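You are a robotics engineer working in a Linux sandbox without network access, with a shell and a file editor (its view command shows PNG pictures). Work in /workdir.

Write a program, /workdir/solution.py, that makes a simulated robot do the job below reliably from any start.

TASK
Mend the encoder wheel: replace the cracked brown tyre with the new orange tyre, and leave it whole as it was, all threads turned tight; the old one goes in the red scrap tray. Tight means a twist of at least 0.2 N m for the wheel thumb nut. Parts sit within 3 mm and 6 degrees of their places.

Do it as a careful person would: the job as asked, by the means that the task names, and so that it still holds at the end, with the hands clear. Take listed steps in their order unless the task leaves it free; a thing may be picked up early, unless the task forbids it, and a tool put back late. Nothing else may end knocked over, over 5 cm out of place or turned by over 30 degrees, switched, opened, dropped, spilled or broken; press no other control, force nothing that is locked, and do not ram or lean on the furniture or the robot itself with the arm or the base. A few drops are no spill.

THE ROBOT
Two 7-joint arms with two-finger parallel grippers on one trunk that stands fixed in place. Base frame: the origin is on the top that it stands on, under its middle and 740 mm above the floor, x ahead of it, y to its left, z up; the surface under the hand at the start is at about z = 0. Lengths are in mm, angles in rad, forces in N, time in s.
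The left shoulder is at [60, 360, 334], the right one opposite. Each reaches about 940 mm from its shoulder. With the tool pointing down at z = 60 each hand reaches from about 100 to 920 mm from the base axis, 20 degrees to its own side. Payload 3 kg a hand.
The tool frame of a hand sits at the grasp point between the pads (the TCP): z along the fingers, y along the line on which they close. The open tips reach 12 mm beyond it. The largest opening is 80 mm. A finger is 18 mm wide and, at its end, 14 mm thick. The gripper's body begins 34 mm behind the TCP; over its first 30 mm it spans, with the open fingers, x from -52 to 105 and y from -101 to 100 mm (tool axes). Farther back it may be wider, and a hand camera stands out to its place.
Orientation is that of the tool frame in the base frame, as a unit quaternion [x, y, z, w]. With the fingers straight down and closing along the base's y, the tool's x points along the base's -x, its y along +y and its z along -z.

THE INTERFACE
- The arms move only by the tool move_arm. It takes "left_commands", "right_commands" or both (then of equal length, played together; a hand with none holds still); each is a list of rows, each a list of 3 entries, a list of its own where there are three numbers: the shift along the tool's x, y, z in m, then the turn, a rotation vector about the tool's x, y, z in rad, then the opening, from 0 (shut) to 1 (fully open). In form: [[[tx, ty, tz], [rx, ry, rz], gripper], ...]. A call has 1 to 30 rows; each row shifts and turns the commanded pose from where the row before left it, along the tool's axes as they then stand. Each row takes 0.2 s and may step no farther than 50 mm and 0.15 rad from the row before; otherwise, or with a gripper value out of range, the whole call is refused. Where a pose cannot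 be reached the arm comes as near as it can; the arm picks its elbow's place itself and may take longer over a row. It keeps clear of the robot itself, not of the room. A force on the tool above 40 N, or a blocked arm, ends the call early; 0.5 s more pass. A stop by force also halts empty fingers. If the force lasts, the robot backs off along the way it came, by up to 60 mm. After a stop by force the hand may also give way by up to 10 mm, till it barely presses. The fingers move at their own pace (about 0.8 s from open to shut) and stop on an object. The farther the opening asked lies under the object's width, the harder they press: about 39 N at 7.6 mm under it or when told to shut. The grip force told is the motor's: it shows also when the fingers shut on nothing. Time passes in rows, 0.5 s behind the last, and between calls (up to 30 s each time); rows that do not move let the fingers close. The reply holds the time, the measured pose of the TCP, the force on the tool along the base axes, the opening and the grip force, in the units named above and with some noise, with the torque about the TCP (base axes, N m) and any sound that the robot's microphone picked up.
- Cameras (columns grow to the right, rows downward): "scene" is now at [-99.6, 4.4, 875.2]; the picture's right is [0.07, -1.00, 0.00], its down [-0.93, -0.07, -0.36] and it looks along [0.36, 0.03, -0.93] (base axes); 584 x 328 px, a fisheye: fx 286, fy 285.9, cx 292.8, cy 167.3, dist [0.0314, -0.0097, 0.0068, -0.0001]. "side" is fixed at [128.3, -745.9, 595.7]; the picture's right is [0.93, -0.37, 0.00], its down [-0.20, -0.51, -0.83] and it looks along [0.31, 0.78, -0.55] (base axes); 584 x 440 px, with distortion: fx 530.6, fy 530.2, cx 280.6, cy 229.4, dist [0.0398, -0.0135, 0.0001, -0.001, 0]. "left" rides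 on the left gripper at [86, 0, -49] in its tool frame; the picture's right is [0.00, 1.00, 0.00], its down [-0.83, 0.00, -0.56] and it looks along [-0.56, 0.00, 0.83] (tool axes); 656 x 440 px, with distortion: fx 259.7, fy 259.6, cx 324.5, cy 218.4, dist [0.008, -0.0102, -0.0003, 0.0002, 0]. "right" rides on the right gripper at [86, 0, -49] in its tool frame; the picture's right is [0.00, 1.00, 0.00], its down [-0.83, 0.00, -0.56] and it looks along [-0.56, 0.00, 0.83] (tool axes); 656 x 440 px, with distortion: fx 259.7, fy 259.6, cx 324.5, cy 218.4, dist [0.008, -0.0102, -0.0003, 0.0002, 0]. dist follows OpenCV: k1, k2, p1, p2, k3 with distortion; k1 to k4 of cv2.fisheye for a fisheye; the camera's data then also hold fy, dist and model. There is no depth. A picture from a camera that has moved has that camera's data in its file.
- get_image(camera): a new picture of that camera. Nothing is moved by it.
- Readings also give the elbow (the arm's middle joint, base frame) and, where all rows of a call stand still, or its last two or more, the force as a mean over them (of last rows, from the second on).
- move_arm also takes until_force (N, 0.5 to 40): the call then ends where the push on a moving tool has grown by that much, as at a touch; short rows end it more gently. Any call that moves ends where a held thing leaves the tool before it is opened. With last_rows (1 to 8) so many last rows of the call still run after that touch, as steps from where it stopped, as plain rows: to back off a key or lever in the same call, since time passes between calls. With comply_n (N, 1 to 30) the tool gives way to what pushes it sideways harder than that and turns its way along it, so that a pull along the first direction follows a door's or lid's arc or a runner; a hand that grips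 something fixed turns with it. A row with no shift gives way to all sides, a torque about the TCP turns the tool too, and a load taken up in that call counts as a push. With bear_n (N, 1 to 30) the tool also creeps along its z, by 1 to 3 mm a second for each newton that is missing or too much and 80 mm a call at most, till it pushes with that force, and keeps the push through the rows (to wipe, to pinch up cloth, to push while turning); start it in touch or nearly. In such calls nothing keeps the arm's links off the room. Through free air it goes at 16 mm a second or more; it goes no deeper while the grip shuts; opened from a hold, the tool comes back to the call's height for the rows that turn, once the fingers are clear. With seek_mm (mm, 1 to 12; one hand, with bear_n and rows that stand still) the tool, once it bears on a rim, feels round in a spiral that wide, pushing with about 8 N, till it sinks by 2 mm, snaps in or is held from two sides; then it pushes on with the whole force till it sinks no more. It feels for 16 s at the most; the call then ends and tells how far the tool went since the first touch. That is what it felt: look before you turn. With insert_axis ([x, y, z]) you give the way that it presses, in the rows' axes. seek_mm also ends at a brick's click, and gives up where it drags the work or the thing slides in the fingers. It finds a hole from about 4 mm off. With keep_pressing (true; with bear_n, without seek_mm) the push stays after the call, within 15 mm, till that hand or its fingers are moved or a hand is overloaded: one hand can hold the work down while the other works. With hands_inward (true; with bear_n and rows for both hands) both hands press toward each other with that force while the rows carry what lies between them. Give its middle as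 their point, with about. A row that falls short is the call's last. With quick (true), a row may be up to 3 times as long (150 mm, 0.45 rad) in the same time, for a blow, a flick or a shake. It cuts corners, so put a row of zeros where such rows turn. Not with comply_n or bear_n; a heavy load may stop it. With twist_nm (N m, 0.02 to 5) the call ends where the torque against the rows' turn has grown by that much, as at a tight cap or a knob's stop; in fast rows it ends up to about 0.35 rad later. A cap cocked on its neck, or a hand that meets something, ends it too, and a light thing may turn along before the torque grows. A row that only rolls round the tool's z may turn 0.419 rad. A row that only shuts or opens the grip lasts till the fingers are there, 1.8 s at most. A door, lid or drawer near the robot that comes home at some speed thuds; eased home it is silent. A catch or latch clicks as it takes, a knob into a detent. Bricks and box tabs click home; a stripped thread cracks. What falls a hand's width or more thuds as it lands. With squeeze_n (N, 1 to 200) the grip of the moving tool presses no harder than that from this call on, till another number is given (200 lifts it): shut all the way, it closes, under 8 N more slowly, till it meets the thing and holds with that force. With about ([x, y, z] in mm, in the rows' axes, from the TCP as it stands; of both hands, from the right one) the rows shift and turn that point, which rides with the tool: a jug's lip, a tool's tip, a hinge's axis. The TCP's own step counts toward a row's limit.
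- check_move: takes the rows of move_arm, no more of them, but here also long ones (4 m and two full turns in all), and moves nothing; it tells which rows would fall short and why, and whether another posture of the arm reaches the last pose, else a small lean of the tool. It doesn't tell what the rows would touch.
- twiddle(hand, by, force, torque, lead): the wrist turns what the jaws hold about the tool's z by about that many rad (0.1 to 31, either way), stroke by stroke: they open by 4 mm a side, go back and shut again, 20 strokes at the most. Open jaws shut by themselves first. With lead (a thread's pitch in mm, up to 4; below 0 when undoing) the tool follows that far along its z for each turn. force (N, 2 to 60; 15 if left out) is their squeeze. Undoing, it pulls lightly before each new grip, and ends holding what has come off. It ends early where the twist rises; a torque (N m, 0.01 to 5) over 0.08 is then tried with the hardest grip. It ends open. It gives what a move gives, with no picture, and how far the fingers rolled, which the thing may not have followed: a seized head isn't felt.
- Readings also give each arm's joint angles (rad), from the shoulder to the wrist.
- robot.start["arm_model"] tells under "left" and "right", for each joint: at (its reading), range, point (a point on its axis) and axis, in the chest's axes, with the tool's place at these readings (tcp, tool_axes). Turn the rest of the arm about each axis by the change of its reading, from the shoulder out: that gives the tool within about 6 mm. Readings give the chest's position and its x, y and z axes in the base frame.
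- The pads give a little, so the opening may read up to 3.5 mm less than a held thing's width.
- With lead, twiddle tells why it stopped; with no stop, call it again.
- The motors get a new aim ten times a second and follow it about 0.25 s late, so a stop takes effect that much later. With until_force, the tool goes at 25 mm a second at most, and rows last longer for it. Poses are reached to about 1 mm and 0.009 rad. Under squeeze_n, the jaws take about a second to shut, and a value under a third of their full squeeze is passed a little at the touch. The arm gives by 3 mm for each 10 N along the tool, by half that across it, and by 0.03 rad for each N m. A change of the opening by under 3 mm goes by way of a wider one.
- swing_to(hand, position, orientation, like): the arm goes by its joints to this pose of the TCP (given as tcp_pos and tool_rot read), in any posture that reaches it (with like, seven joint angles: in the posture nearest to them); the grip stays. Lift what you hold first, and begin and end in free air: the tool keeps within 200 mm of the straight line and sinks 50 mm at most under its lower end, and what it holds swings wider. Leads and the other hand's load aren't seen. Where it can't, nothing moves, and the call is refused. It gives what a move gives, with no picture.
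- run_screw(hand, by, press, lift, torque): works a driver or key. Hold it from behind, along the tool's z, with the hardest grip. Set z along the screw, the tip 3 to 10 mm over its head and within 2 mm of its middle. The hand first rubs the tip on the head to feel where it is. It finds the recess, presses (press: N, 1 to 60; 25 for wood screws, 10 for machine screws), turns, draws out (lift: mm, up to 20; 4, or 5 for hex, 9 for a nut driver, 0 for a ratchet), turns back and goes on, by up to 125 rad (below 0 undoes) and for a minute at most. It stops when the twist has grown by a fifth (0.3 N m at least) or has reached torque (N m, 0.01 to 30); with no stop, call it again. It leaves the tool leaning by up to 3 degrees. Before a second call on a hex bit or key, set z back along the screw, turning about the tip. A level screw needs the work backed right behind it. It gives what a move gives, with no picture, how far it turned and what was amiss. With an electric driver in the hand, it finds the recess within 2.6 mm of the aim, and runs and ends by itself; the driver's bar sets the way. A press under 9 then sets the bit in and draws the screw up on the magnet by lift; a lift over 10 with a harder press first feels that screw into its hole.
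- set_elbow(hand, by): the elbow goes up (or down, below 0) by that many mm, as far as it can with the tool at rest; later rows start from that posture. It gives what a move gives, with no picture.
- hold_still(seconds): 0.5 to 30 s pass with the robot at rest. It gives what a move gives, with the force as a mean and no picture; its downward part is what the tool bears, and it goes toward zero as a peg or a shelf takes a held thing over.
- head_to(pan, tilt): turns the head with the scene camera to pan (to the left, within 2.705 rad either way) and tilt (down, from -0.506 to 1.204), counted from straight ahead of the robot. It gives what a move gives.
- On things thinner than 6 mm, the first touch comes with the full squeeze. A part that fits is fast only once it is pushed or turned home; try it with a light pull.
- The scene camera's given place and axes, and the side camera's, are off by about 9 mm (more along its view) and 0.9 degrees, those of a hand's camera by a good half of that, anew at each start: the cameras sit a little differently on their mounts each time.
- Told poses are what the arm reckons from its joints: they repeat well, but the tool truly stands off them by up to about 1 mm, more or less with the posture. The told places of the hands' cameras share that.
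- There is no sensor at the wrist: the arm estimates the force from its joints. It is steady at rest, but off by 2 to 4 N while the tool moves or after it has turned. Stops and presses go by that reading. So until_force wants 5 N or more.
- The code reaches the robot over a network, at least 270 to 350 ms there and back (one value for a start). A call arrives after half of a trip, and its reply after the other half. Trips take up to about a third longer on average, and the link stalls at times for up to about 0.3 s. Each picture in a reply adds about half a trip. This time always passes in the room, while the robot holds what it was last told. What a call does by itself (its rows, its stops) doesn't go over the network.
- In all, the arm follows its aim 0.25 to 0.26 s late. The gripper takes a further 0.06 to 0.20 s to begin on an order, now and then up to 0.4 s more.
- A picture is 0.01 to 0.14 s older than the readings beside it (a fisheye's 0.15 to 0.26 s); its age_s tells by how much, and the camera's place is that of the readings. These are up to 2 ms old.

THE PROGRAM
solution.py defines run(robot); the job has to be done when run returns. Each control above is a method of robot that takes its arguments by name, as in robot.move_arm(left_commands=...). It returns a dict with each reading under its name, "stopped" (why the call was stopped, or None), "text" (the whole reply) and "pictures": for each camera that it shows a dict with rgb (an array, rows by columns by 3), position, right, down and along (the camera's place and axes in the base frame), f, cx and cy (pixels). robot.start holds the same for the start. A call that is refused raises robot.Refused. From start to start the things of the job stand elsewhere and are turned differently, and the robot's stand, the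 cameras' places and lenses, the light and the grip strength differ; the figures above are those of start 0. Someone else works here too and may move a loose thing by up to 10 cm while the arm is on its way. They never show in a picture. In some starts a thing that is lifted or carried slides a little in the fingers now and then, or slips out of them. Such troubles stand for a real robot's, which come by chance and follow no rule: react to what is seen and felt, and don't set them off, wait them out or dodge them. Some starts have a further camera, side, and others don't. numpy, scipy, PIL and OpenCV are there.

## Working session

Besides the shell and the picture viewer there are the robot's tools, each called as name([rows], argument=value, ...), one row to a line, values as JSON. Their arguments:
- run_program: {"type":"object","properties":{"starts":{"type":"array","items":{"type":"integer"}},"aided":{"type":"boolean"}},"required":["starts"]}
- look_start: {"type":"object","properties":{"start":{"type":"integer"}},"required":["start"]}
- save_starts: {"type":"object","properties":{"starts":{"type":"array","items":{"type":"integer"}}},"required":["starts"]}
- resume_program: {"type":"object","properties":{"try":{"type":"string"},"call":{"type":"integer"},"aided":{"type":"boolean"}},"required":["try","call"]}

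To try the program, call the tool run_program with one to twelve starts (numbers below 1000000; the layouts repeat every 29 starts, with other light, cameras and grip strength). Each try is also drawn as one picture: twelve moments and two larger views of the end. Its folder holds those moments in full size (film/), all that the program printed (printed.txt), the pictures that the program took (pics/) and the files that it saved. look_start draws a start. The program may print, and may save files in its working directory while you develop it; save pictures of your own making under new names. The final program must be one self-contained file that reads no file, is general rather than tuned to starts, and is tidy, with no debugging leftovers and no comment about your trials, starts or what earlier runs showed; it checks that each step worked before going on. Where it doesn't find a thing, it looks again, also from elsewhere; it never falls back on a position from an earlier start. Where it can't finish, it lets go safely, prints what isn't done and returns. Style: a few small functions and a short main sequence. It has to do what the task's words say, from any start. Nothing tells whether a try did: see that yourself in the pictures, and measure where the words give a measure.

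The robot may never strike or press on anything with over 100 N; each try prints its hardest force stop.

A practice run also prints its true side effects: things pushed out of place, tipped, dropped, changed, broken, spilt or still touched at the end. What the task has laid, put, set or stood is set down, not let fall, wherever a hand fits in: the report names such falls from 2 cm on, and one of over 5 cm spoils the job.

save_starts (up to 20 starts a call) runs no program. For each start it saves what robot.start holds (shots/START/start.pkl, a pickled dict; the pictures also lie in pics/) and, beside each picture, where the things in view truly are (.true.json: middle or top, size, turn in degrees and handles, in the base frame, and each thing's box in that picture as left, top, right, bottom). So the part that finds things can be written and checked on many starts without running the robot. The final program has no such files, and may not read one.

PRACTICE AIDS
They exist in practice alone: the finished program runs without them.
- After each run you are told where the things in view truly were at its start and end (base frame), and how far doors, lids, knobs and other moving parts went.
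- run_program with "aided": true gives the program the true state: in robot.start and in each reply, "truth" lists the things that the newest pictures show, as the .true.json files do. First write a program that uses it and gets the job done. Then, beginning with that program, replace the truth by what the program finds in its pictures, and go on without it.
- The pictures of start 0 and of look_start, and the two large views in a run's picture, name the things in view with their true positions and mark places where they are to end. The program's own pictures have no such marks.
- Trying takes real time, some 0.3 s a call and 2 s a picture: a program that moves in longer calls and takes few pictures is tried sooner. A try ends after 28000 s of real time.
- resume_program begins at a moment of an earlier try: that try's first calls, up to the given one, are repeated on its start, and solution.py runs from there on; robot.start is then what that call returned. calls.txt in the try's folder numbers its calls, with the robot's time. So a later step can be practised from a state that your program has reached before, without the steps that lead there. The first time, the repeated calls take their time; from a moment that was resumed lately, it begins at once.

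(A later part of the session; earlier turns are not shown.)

```bash
cd /workdir && ls && ls dev src runs && cat src/1_vision.py
```

```text
dev
pics
runs
shots
solution.py
src
start0
dev:
a.png
b.png
base.py
c.png
col.py
e1.py
e2.py
e3.py
e4.py
e5.py
e6.py
e7.py
e8.py
e9.py
geo.py
list.py
m0.npy
mont.py
ov.py
pr.sh
t1.py

runs:
003_start0
004_start0
005_start0
006_start0
007_start0
008_start0
009_start0
010_start0
011_start0
012_start0
013_start0

src:
1_vision.py
"""Change the tyre of the encoder wheel.

The scene camera finds things roughly. A hand camera, calibrated on the four bolts of the wheel's
base, measures each part by its rims, on the bench and in the fingers. Units: mm, rad, N, N m.
"""
from collections import namedtuple
from functools import cached_property
from itertools import product

import cv2
import numpy as np
from scipy import ndimage
from scipy.optimize import least_squares
from scipy.spatial.transform import Rotation

AHEAD, LEFT, UP = np.eye(3)
FLAT = np.array([1.0, 1.0, 0.0])

# drums: (radius, bottom, top) from the part's middle; the last drum is the one to grip.
# grip: height of the TCP over that drum's middle. seat: height of the part's middle on the wheel.
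# entry: height of the hub or stud that its bore goes over.
Part = namedtuple("Part", "name colour drums bore grip seat entry")
NUT = Part("thumb nut", "steel", ((8.0, -7.5, -2.5), (13.2, -2.5, 7.5)), 4.2, 3.8, 105.5, 110.0)
PLATE = Part("side plate", "blue", ((23.9, -7.0, -3.0), (14.9, -3.0, 7.0)), 4.4, 8.3, 91.0, 110.0)
OLD_TYRE = Part("old tyre", "brown", ((27.5, -8.0, 8.0),), 17.0, 5.5, 76.0, 84.0)
NEW_TYRE = Part("new tyre", "orange", ((27.5, -8.0, 8.0),), 17.0, 5.5, 76.0, 84.0)
BOLTS = np.array([(x, y, 10.0) for x in (-32.0, 32.0) for y in (-62.0, 62.0)])
WASHER_RADIUS = 7.0
TRAY_SIZE = np.array([110.0, 130.0, 28.0])
MAT_COLOUR = np.float32([0.38, 0.47, 0.41])

Lie = namedtuple("Lie", "centre axis")
Frame = namedtuple("Frame", "origin turn")


def yawed(angle):
    return Rotation.from_euler("z", angle)


def unit(vectors):
    return vectors / (np.linalg.norm(vectors, axis=-1, keepdims=True) + 1e-9)


def apart(a, b):
    """Level distance between points."""
    return np.linalg.norm((a - b)[..., :2], axis=-1)


def grid(centre, half_x, half_y, cell):
    """Level grid of points round a centre."""
    x, y = np.mgrid[-half_x:half_x + cell / 2:cell, -half_y:half_y + cell / 2:cell]
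    return centre + np.stack([x, y, 0 * x], axis=-1)


CELL = 2.0
BENCH = grid(np.array([240.0, 0.0, 0.0]), 300, 600, CELL)


# ---------------------------------------------------------------- pictures

def sample(image, pixels):
    """Values of an image at a table of pixels; zero outside it."""
    return cv2.remap(image, pixels.astype(np.float32), None, cv2.INTER_LINEAR)


def greenness(rgb):
    return 1 - (rgb[..., 0] + rgb[..., 2] + 0.04) / (2 * rgb[..., 1] + 0.04)


class View:
    """A picture, balanced on the green mat. mount corrects the camera's told place and axes."""

    def __init__(self, picture, mount):
        self.picture = picture
        self.remount(mount)
        rgb = picture["rgb"].astype(np.float32) / 255
        soft = cv2.GaussianBlur(rgb, (0, 0), 3)
        green = greenness(soft)
        mat = soft[green > np.percentile(green, 90) - 0.04]
        self.rgb = rgb * MAT_COLOUR / np.median(mat, axis=0)

    def remount(self, mount):
        axes = np.column_stack([self.picture[key] for key in ("right", "down", "along")])
        self.origin = self.picture["position"] + axes @ mount[:3]
        self.axes = axes @ Rotation.from_rotvec(mount[3:]).as_matrix()

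    def project(self, points):
        lens, k = self.picture, self.picture.get("dist", np.zeros(5))
        local = (points - self.origin) @ self.axes
        depth = np.maximum(local[..., 2], 0.4 * np.hypot(local[..., 0], local[..., 1]) + 1e-6)
        x, y = local[..., 0] / depth, local[..., 1] / depth
        r2 = x * x + y * y + 1e-12
        if lens.get("model") == "fisheye":
            t2 = np.arctan(np.sqrt(r2)) ** 2
            gain = np.sqrt(t2 / r2) * (1 + t2 * (k[0] + t2 * (k[1] + t2 * (k[2] + t2 * k[3]))))
            u, v = x * gain, y * gain
        else:
            gain = 1 + r2 * (k[0] + r2 * (k[1] + r2 * k[4])) + 2 * (k[2] * y + k[3] * x)
            u, v = x * gain + k[3] * r2, y * gain + k[2] * r2
        return np.stack([lens["f"] * u + lens["cx"], lens.get("fy", lens["f"]) * v + lens["cy"]], -1)

    @cached_property
    def masks(self):
        soft = cv2.GaussianBlur(self.rgb, (0, 0), 0.7)
        hue, strength, value = cv2.split(cv2.cvtColor(soft, cv2.COLOR_RGB2HSV))
        green = greenness(cv2.GaussianBlur(self.rgb, (0, 0), 1.2))
        orange = (hue > 15) & (hue < 38) & (strength > 0.55) & (value > 0.42)
        masks = {
            "mat": (green > 0.075) & (hue > 85) & (hue < 180) & (value > 0.15),
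            "blue": (hue > 195) & (hue < 235) & (strength > 0.42) & (value > 0.2),
            "red": ((hue < 12) | (hue > 340)) & (strength > 0.35) & (value > 0.2),
            "orange": orange,
            "brown": (hue > 12) & (hue < 65) & (strength > 0.28) & ~orange,
            "steel": (green < 0.06) & (strength < 0.22) & (value > 0.45),
        }
        return {name: mask.astype(np.float32) for name, mask in masks.items()}

    @cached_property
    def blurs(self):
        """(half width of an edge in pixels, image): a coarse one to find rims, a fine one to fix them."""
        return [(width, cv2.GaussianBlur(self.rgb, (0, 0), 0.6 * width)) for width in (3.0, 1.0)]

    def shows(self, colour, points):
        return sample(self.masks[colour], self.project(points))

    def contrast(self, rings):
        """How strong an edge, from 0 to 1, runs along each point of these rings."""
        pixels = self.project(rings)
        along = unit(np.roll(pixels, 1, axis=1) - np.roll(pixels, -1, axis=1))
        across = along[..., ::-1] * (1, -1)
        total = 0
        for width, image in self.blurs:
            step = sample(image, pixels + width * across) - sample(image, pixels - width * across)
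            step = np.sqrt(np.einsum("ijk,ijk->ij", step, step))
            total += step / (step + 0.15)
        return total / len(self.blurs)


# ---------------------------------------------------------------- finding things

def spot_filter(image, inner, outer, margin):
    """How much a ring or disc stands out from a band round it; radii in cells."""
    size = int(outer + 2 * margin) + 1
    radius = np.hypot(*np.mgrid[-size:size + 1, -size:size + 1])
    spot = (radius >= inner) & (radius <= outer)
    band = (radius > outer + margin) & (radius <= outer + 2 * margin)
    return cv2.filter2D(image, -1, spot / spot.sum() - band / band.sum())


def likeness(view, part, points):
    """For a level grid of points: how much the colours there look like the part."""
    radius = max(drum[0] for drum in part.drums)
    return spot_filter(view.shows(part.colour, points), part.bore / CELL, radius / CELL, 8 / CELL)


def peaks(scores, points, least):
    """The points where the scores peak, best first."""
    top = (scores > least) & (scores == ndimage.maximum_filter(scores, 25))
    found = []
    for point in points[top][np.argsort(-scores[top])]:
        if all(apart(point, other) > 25 for other in found):
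            found.append(point)
    return found


def find_tray(view):
    """Frame of the red tray, with y along its long side, or None."""
    points = BENCH + TRAY_SIZE[2] * UP
    red = (view.shows("red", points) > 0.5).astype(np.uint8)
    outlines = cv2.findContours(cv2.morphologyEx(red, cv2.MORPH_OPEN, np.ones((3, 3))),
                                cv2.RETR_EXTERNAL, cv2.CHAIN_APPROX_SIMPLE)[0]
    for outline in sorted(outlines, key=cv2.contourArea, reverse=True)[:3]:
        corners = cv2.boxPoints(cv2.minAreaRect(outline))[:, ::-1] * CELL + points[0, 0, :2]
        sides = sorted(np.diff(corners[:3], axis=0), key=np.linalg.norm)
        if np.all(np.abs(np.linalg.norm(sides, axis=1) - TRAY_SIZE[:2]) < 25):
            return Frame(np.append(corners.mean(axis=0), 0), yawed(np.arctan2(-sides[1][0], sides[1][1])))
    return None


def washer_map(view, points, cell):
    """For a level grid of points: how much each looks like a bright washer on the dark base."""
    light = sample(view.rgb.min(axis=2), view.project(points))
    ground = ndimage.grey_opening(ndimage.gaussian_filter(light, 1 / cell), int(18 / cell))
    bright = np.clip((light / (ground + 0.03) - 1.3) / 0.7, 0, 1)
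    return spot_filter(bright, 0, WASHER_RADIUS / cell, 2 / cell)


def find_wheel(view):
    """Rough frame of the wheel's base, from its pattern of bolts and its blue plate, or None."""
    points = BENCH + BOLTS[0, 2] * UP
    washers = ndimage.gaussian_filter(ndimage.maximum_filter(washer_map(view, points, CELL), 4), 1)
    plate = ndimage.maximum_filter(likeness(view, PLATE, BENCH + PLATE.seat * UP), 9)
    cells = np.argwhere(plate > 0.15)
    best, frame = 0.25, None
    for yaw in np.radians(np.arange(-90, 90, 2)) if len(cells) else ():
        offsets = yawed(yaw).apply(BOLTS)[:, None, :2] / CELL
        scores = ndimage.map_coordinates(washers, (cells + offsets).T, order=1)
        scores = np.sort(scores, axis=1)[:, :3].mean(axis=1)
        if scores.max() > best:
            best, frame = scores.max(), Frame(BENCH[tuple(cells[scores.argmax()])], yawed(yaw))
    return frame


def find_bolts(view, wheel, within):
    """[(bolt in the base's frame, its pixel)] for the bolts seen within so many mm of their places."""
    found, cell = [], 0.25
    for bolt in BOLTS:
        place = wheel.origin + wheel.turn.apply(bolt)
        points = grid(place, within + 16, within + 16, cell)
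        scores = washer_map(view, points, cell) * (apart(points, place) < within + 2)
        if scores.max() > 0.6:
            weights = np.maximum(scores - 0.8 * scores.max(), 0)
            found.append((bolt, view.project(np.tensordot(weights, points) / weights.sum())))
    return found


def bolt_misses(view, wheel, bolts):
    return [miss for bolt, pixel in bolts
            for miss in view.project(wheel.origin + wheel.turn.apply(bolt)) - pixel]


def fit_mount(views, wheel):
    """(mount of a hand camera, frame of the wheel) that explain the bolts in these views, or None."""
    def unpack(x):
        for view in views:
            view.remount(x[:6])
        return Frame(np.append(x[6:8], 0), yawed(x[8]))

    def misses(x):
        frame = unpack(x)
        pixels = [miss for view, bolts in zip(views, seen) for miss in bolt_misses(view, frame, bolts)]
        return np.r_[pixels, x[:3] / 40, x[3:6] / 0.05]

    x = np.r_[np.zeros(6), wheel.origin[:2], wheel.turn.as_rotvec()[2]]
    for within in (16, 6, 2):
        seen = [find_bolts(view, unpack(x), within) for view in views]
        if sum(map(len, seen)) < 2 * len(views):
            return None
        result = least_squares(misses, x, loss="soft_l1", f_scale=0.3, x_scale="jac")
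        x = result.x
    return (x[:6], unpack(x)) if np.median(np.abs(result.fun)) < 0.5 else None


def wheel_in(view, wheel):
    """Where the wheel's axis stands by this view's bolts, which cancels the error of the arm's posture."""
    bolts = find_bolts(view, wheel, 3)

    def misses(shift):
        return np.r_[bolt_misses(view, Frame(wheel.origin + shift, wheel.turn), bolts), 0.3 * shift]

    return wheel.origin + least_squares(misses, np.zeros(3), loss="soft_l1", f_scale=0.3).x


def agreement(view, part, centres, axes):
    """For many guesses of how a part lies: (edges along its visible rims, its colour on its face)."""
    eye = view.origin - centres
    height = np.sum(eye * axes, axis=1, keepdims=True)
    toward = unit(eye - height * axes)
    reach = np.sum(eye * toward, axis=1, keepdims=True)
    angles = np.linspace(0, 2 * np.pi, 40, endpoint=False)
    cos, sin = np.cos(angles), np.sin(angles)
    spokes = cos[:, None] * toward[:, None] + sin[:, None] * np.cross(axes, toward)[:, None]

    def ring(radius, level):
        return (centres + level * axes)[:, None] + radius * spokes

    face = np.where(height > 0, part.drums[-1][2], part.drums[0][1])
    total, count = view.contrast(ring(part.bore, face)).sum(axis=1), len(angles)
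    for drum, (end, facing) in product(part.drums, ((1, -1), (2, 1))):
        radius, level = drum[0], drum[end]
        seen = (facing * (height - level) > 0) | (reach * cos > radius)
        for other in set(part.drums) - {drum}:
            for cut in np.linspace(other[1] + 0.1, other[2] - 0.1, 3):
                t = (cut - level) / (height - level + 1e-6)
                passing = np.hypot((1 - t) * radius * cos + t * reach, (1 - t) * radius * sin)
                seen &= (t < 0) | (passing > other[0])
        total = total + (view.contrast(ring(radius, level)) * seen).sum(axis=1)
        count = count + seen.sum(axis=1)
    radius, bottom, top = part.drums[-1]
    cap = ring(0.4 * part.bore + 0.6 * radius, np.where(height > 0, top, bottom))
    return total / count, view.shows(part.colour, cap).mean(axis=1)


def fit_part(views, part, guess, shifts, tilts=(), crowd=50):
    """(lie, quality) of the part, searched by evolution within the given shifts and tilts of a guess."""
    moves = np.array([np.r_[s, 0, 0, 0] for s in shifts] + [np.r_[0, 0, 0, t] for t in tilts])

    def lies(x):
        return guess.centre + x @ moves[:, :3], Rotation.from_rotvec(x @ moves[:, 3:]).apply(guess.axis)

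    def rate(x):
        pairs = [agreement(view, part, *lies(x)) for view in views]
        return np.mean([edges * np.minimum(0.4 + colour, 1) for edges, colour in pairs], axis=0)

    rng = np.random.default_rng(0)
    x = rng.uniform(-1, 1, (20 * crowd, len(moves))) * rng.uniform(0.2, 1, (20 * crowd, 1))
    scores = rate(x)
    for _ in range(8 * len(moves)):
        best = np.argsort(-scores)[:crowd]
        a, b, c = x[rng.choice(best, (3, 2 * crowd))]
        fresh = np.clip(a + rng.uniform(0.2, 0.8, (2 * crowd, 1)) * (b - c), -1, 1)
        x, scores = np.vstack([x[best], fresh]), np.r_[scores[best], rate(fresh)]
    return Lie(*lies(x[scores.argmax()])), scores.max()
```

```bash
cd /workdir && cat dev/base.py && cat dev/e9.py && cat dev/geo.py && cat dev/t1.py && cat dev/list.py
```

```text
import pickle
import numpy as np, cv2
from scipy.spatial.transform import Rotation as Rot

def down(yaw):
    return Rot.from_euler('z', yaw) * Rot.from_quat([0,1,0,0])

class Arm:
    def __init__(s, robot, side):
        s.r=robot; s.side=side; s.take(robot.start); s.grip=min(1,robot.start[side+'_gripper_width']/80); s.sync()
    def sync(s): s.cp=s.p; s.cR=s.R
    def take(s, rep, show=False):
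        s.rep=rep; s.p=np.array(rep[s.side+'_tcp_pos']); s.R=Rot.from_quat(rep[s.side+'_tool_rot'])
        if show: s.show()
        return rep
    def show(s):
        o='left' if s.side=='right' else 'right'
        print(' | '.join(l for l in s.rep['text'].split('\n') if not l.startswith((o,'chest','head',s.side+'_elbow'))).replace(s.side+'_',''), list(s.rep.get('pictures',{})))
    def rows(s,p,R,step=40,turn=0.14,p0=None,R0=None):
        p0=s.cp; R0=s.cR
        p=np.array(p,float); rv=(R0.inv()*R).as_rotvec()
        n=int(max(1,np.ceil(np.linalg.norm(p-p0)/step),np.ceil(np.linalg.norm(rv)/turn)))
        return [[((R0*Rot.from_rotvec(rv*i/n)).inv().apply((p-p0)/n)/1000).tolist(),(rv/n).tolist(),s.grip] for i in range(n)]
    def send(s,rows,**k):
        return s.take(s.r.move_arm(**{s.side+'_commands':rows},**k),True)
    def go(s,p,R=None,step=40,turn=0.14,still=0,**k):
        rows=s.rows(p,s.R if R is None else R,step,turn)+[[[0,0,0],[0,0,0],s.grip]]*still
        print('GO',np.round(p,1))
        for i in range(0,len(rows),30):
            rep=s.send(rows[i:i+30],**k)
            if rep['stopped']: break
        s.cp=np.array(p,float); s.cR=R
        if rep['stopped']: s.cp[2]=s.p[2]
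        return rep
    def jaws(s,mm,n=1,**k):
        s.grip=mm/80
        print('JAWS',mm)
        return s.send([[[0,0,0],[0,0,0],s.grip]]*n,**k)
    def pic(s,name,cam=None):
        rep=s.r.get_image(camera=cam or s.side)

        pickle.dump(rep,open(name+'.pkl','wb'))
        return rep
def truth(rep,name):
    return next(np.array(t['centre']) for t in rep['truth'] if t['name']==name)
def tr(rep):
    print('  TRUTH',[(t['name'][:9],t['centre'],t['yaw'],t['tilt'],t['foot_top_z']) for t in rep['truth'] if t['name'] in('wheel thumb nut','blue side plate','cracked brown tyre','new orange tyre')])
def run(robot):
    R=Arm(robot,'right'); R.grip=0; R.show=lambda:None
    w=np.array([270.,-50,0]); D=down(0)
    def nut():
        t=[t for t in R.pic('a')['truth'] if 'nut' in t['name']][0]; return t['yaw']
    def yaw(): return R.R.as_euler('xyz')[2]
    def roll(n,**k):
        j=R.rep['right_joint angles'][6]
        rep=R.send([[[0,0,0],[0,0,0.05*np.sign(n)],R.grip]]*abs(n),**k)
        return round(rep['right_joint angles'][6]-j,2),rep['right_torque'][2],(rep['stopped'] or '')[:90],rep.get('heard')
    def back():
        R.jaws(36); R.sync(); R.go(w+[0,0,111],down(1.0))
    back()
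    for t in (0.1,0.15,0.2,0.3):
        print('RES free',t,roll(24,twist_nm=t)); back()
    R.jaws(0,n=2,squeeze_n=200); roll(-20)
    for t in (0.15,0.15,0.2,0.2,0.25,0.3,0.3,0.4,0.4,0.5,0.5,0.6,0.7,0.8):
        back(); R.jaws(0,n=2,squeeze_n=200)
        print('RES held',t,R.rep['right_torque'][2],roll(24,twist_nm=t),nut())
    for i in range(6):
        rep=R.send([[[0,0,-0.003],[0,0,0],0]]); print('RES pull',R.p,rep['right_contact_force'],rep['stopped'])
        if rep['stopped']: break
import glob,json,sys,pickle
import numpy as np, cv2
from scipy.spatial.transform import Rotation as Rot
from scipy.optimize import least_squares
from scipy import ndimage as ndi
def load(f):
    p=json.load(open(f[:-4]+'.json')); p['rgb']=cv2.imread(f)[...,::-1].copy(); p['name']=f; return p
def proj(p,X,m=np.zeros(6)):
    R=np.array([p['right'],p['down'],p['along']]).T
    c=np.array(p['position'])+R@m[:3]; R=R@Rot.from_rotvec(m[3:6]).as_matrix()
    q=(X-c)@R; x=q[:,0]/q[:,2]; y=q[:,1]/q[:,2]; k1,k2,p1,p2,k3=p['dist']; r=x*x+y*y
    s=1+k1*r+k2*r*r
    f=1+(m[6] if len(m)>6 else 0)
    return np.c_[f*p['f']*(x*s+2*p1*x*y+p2*(r+2*x*x))+p['cx'],f*p['fy']*(y*s+p1*(r+2*y*y)+2*p2*x*y)+p['cy']]
if __name__=='__main__':
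    fs=[f for r in ('004','008') for f in sorted(glob.glob(f'runs/{r}*/pics/*_right.png')) if '/000_' not in f]
    P=[load(f) for f in fs]
    W=np.array([270,-50,0.])
    def bolts(a,b,z): return W+np.array([[sx*a,sy*b,z] for sx in(-1,1) for sy in(-1,1)])
    x=np.r_[np.zeros(6),38,63,10]
    for tol in (16,6,3):
        obs=[]
        for i,p in enumerate(P):
            g=p['rgb'].min(2).astype(float)
            uv=proj(p,bolts(*x[6:9]),x[:6])
            for j,(u,v) in enumerate(uv):
                if not(30<u<626 and 30<v<410): continue
                u0,v0=int(u)-28,int(v)-28; w=g[v0:v0+57,u0:u0+57]
                lo=np.percentile(w,20); hi=np.percentile(w[14:43,14:43],97)
                lab,n=ndi.label(ndi.binary_fill_holes(w>lo+0.35*(hi-lo)))
                for k in range(1,n+1):
                    yy,xx=np.nonzero(lab==k)
                    if 100<len(yy)<1200 and min(yy.min(),xx.min())>0 and max(yy.max(),xx.max())<56:
                        M=cv2.moments(cv2.convexHull(np.c_[xx,yy].astype(np.int32)))
                        c=np.array([M['m10']/M['m00']+u0,M['m01']/M['m00']+v0])
                        if np.hypot(*(c-[u,v]))<tol: obs.append((i,j,c))
        def res(x): return np.concatenate([proj(P[i],bolts(*x[6:9])[j:j+1],x[:6])[0]-c for i,j,c in obs]+[[(x[8]-10)*1]])
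        r=least_squares(res,x,loss='soft_l1',f_scale=0.5); x=r.x
        print(len(P),len(obs),x.round(4),np.std(r.fun))
    np.save('dev/m0.npy',x)
    for i,p in enumerate(P):
        o=[(j,c) for k,j,c in obs if k==i]
        if len(o)<4: continue
        r=least_squares(lambda d:np.concatenate([proj(p,bolts(*x[6:9])[j:j+1]+d,x[:6])[0]-c for j,c in o]),np.zeros(3))
        print(p['name'],np.round(p['position']),r.x.round(2),np.std(r.fun).round(2))
import sys,pickle,json,time,glob
sys.path.insert(0,'dev')
exec(open('src/1_vision.py').read())
from geo import load
np.set_printoptions(suppress=True,precision=2,linewidth=200)
for i in range(29):
    s=pickle.load(open(f'shots/{i}/start.pkl','rb')); v=View(s['pictures']['scene'],np.zeros(6))
    T={t['name']:np.array(t.get('centre',0)) for t in json.load(open(f'shots/{i}/pics/000_scene.true.json'))['things']}
    w=find_wheel(v); t=find_tray(v); pts=BENCH+12*UP; l=likeness(v,NEW_TYRE,pts); pk=peaks(l,pts,0.2)
    print(i,w and ((w.origin-T['blue side plate'])[:2],round(w.turn.as_rotvec()[2],2)),t and ((t.origin-T['red scrap tray'])[:2].round(),round(t.turn.as_rotvec()[2],2)),[(p-T['new orange tyre'])[:2] for p in pk],l.max().round(2))
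V=[View(load(f),np.zeros(6)) for f in sorted(glob.glob('runs/004*/pics/*_right.png'))[2:]]
t=time.time();w=find_wheel(V[0]); print(w.origin,w.turn.as_rotvec(),time.time()-t)
m,w=fit_mount(V,w); print(m[:3],m[3:]*1000,w.origin,w.turn.as_rotvec(),time.time()-t)
for v in V:
    b=find_bolts(v,w,3)
    t=time.time();l,q=fit_part([v],NUT,Lie(w.origin+105.5*UP,UP),np.diag([5,5,3]));l2,q2=fit_part([v],PLATE,Lie(w.origin+91*UP,UP),np.diag([5,5,3]))
    print(np.array(bolt_misses(v,w,b)),wheel_in(v,w),l.centre,round(q,2),l2.centre,round(q2,2),round(time.time()-t,2))
import json,glob,pickle,sys
import numpy as np, cv2
for i in range(29):
    th={}
    for f in glob.glob(f'shots/{i}/pics/*.true.json'):
        for t in json.load(open(f))['things']:
            th[t['name']+str(t.get('centre'))]=t
    try: s=pickle.load(open(f'shots/{i}/start.pkl','rb'))
    except: continue
    print('==',i,list(s['pictures']),s['left_tcp_pos'],s['right_tcp_pos'],s['head pan, tilt'],s['chest position'], s['pictures']['scene']['position'], s['pictures']['left']['rgb'].shape,s['pictures']['left']['f'])
    for k,t in sorted(th.items()):
        print('   ',t['name'],t.get('centre',t.get('top')),t['size'],t['yaw'],t.get('tilt'))
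```

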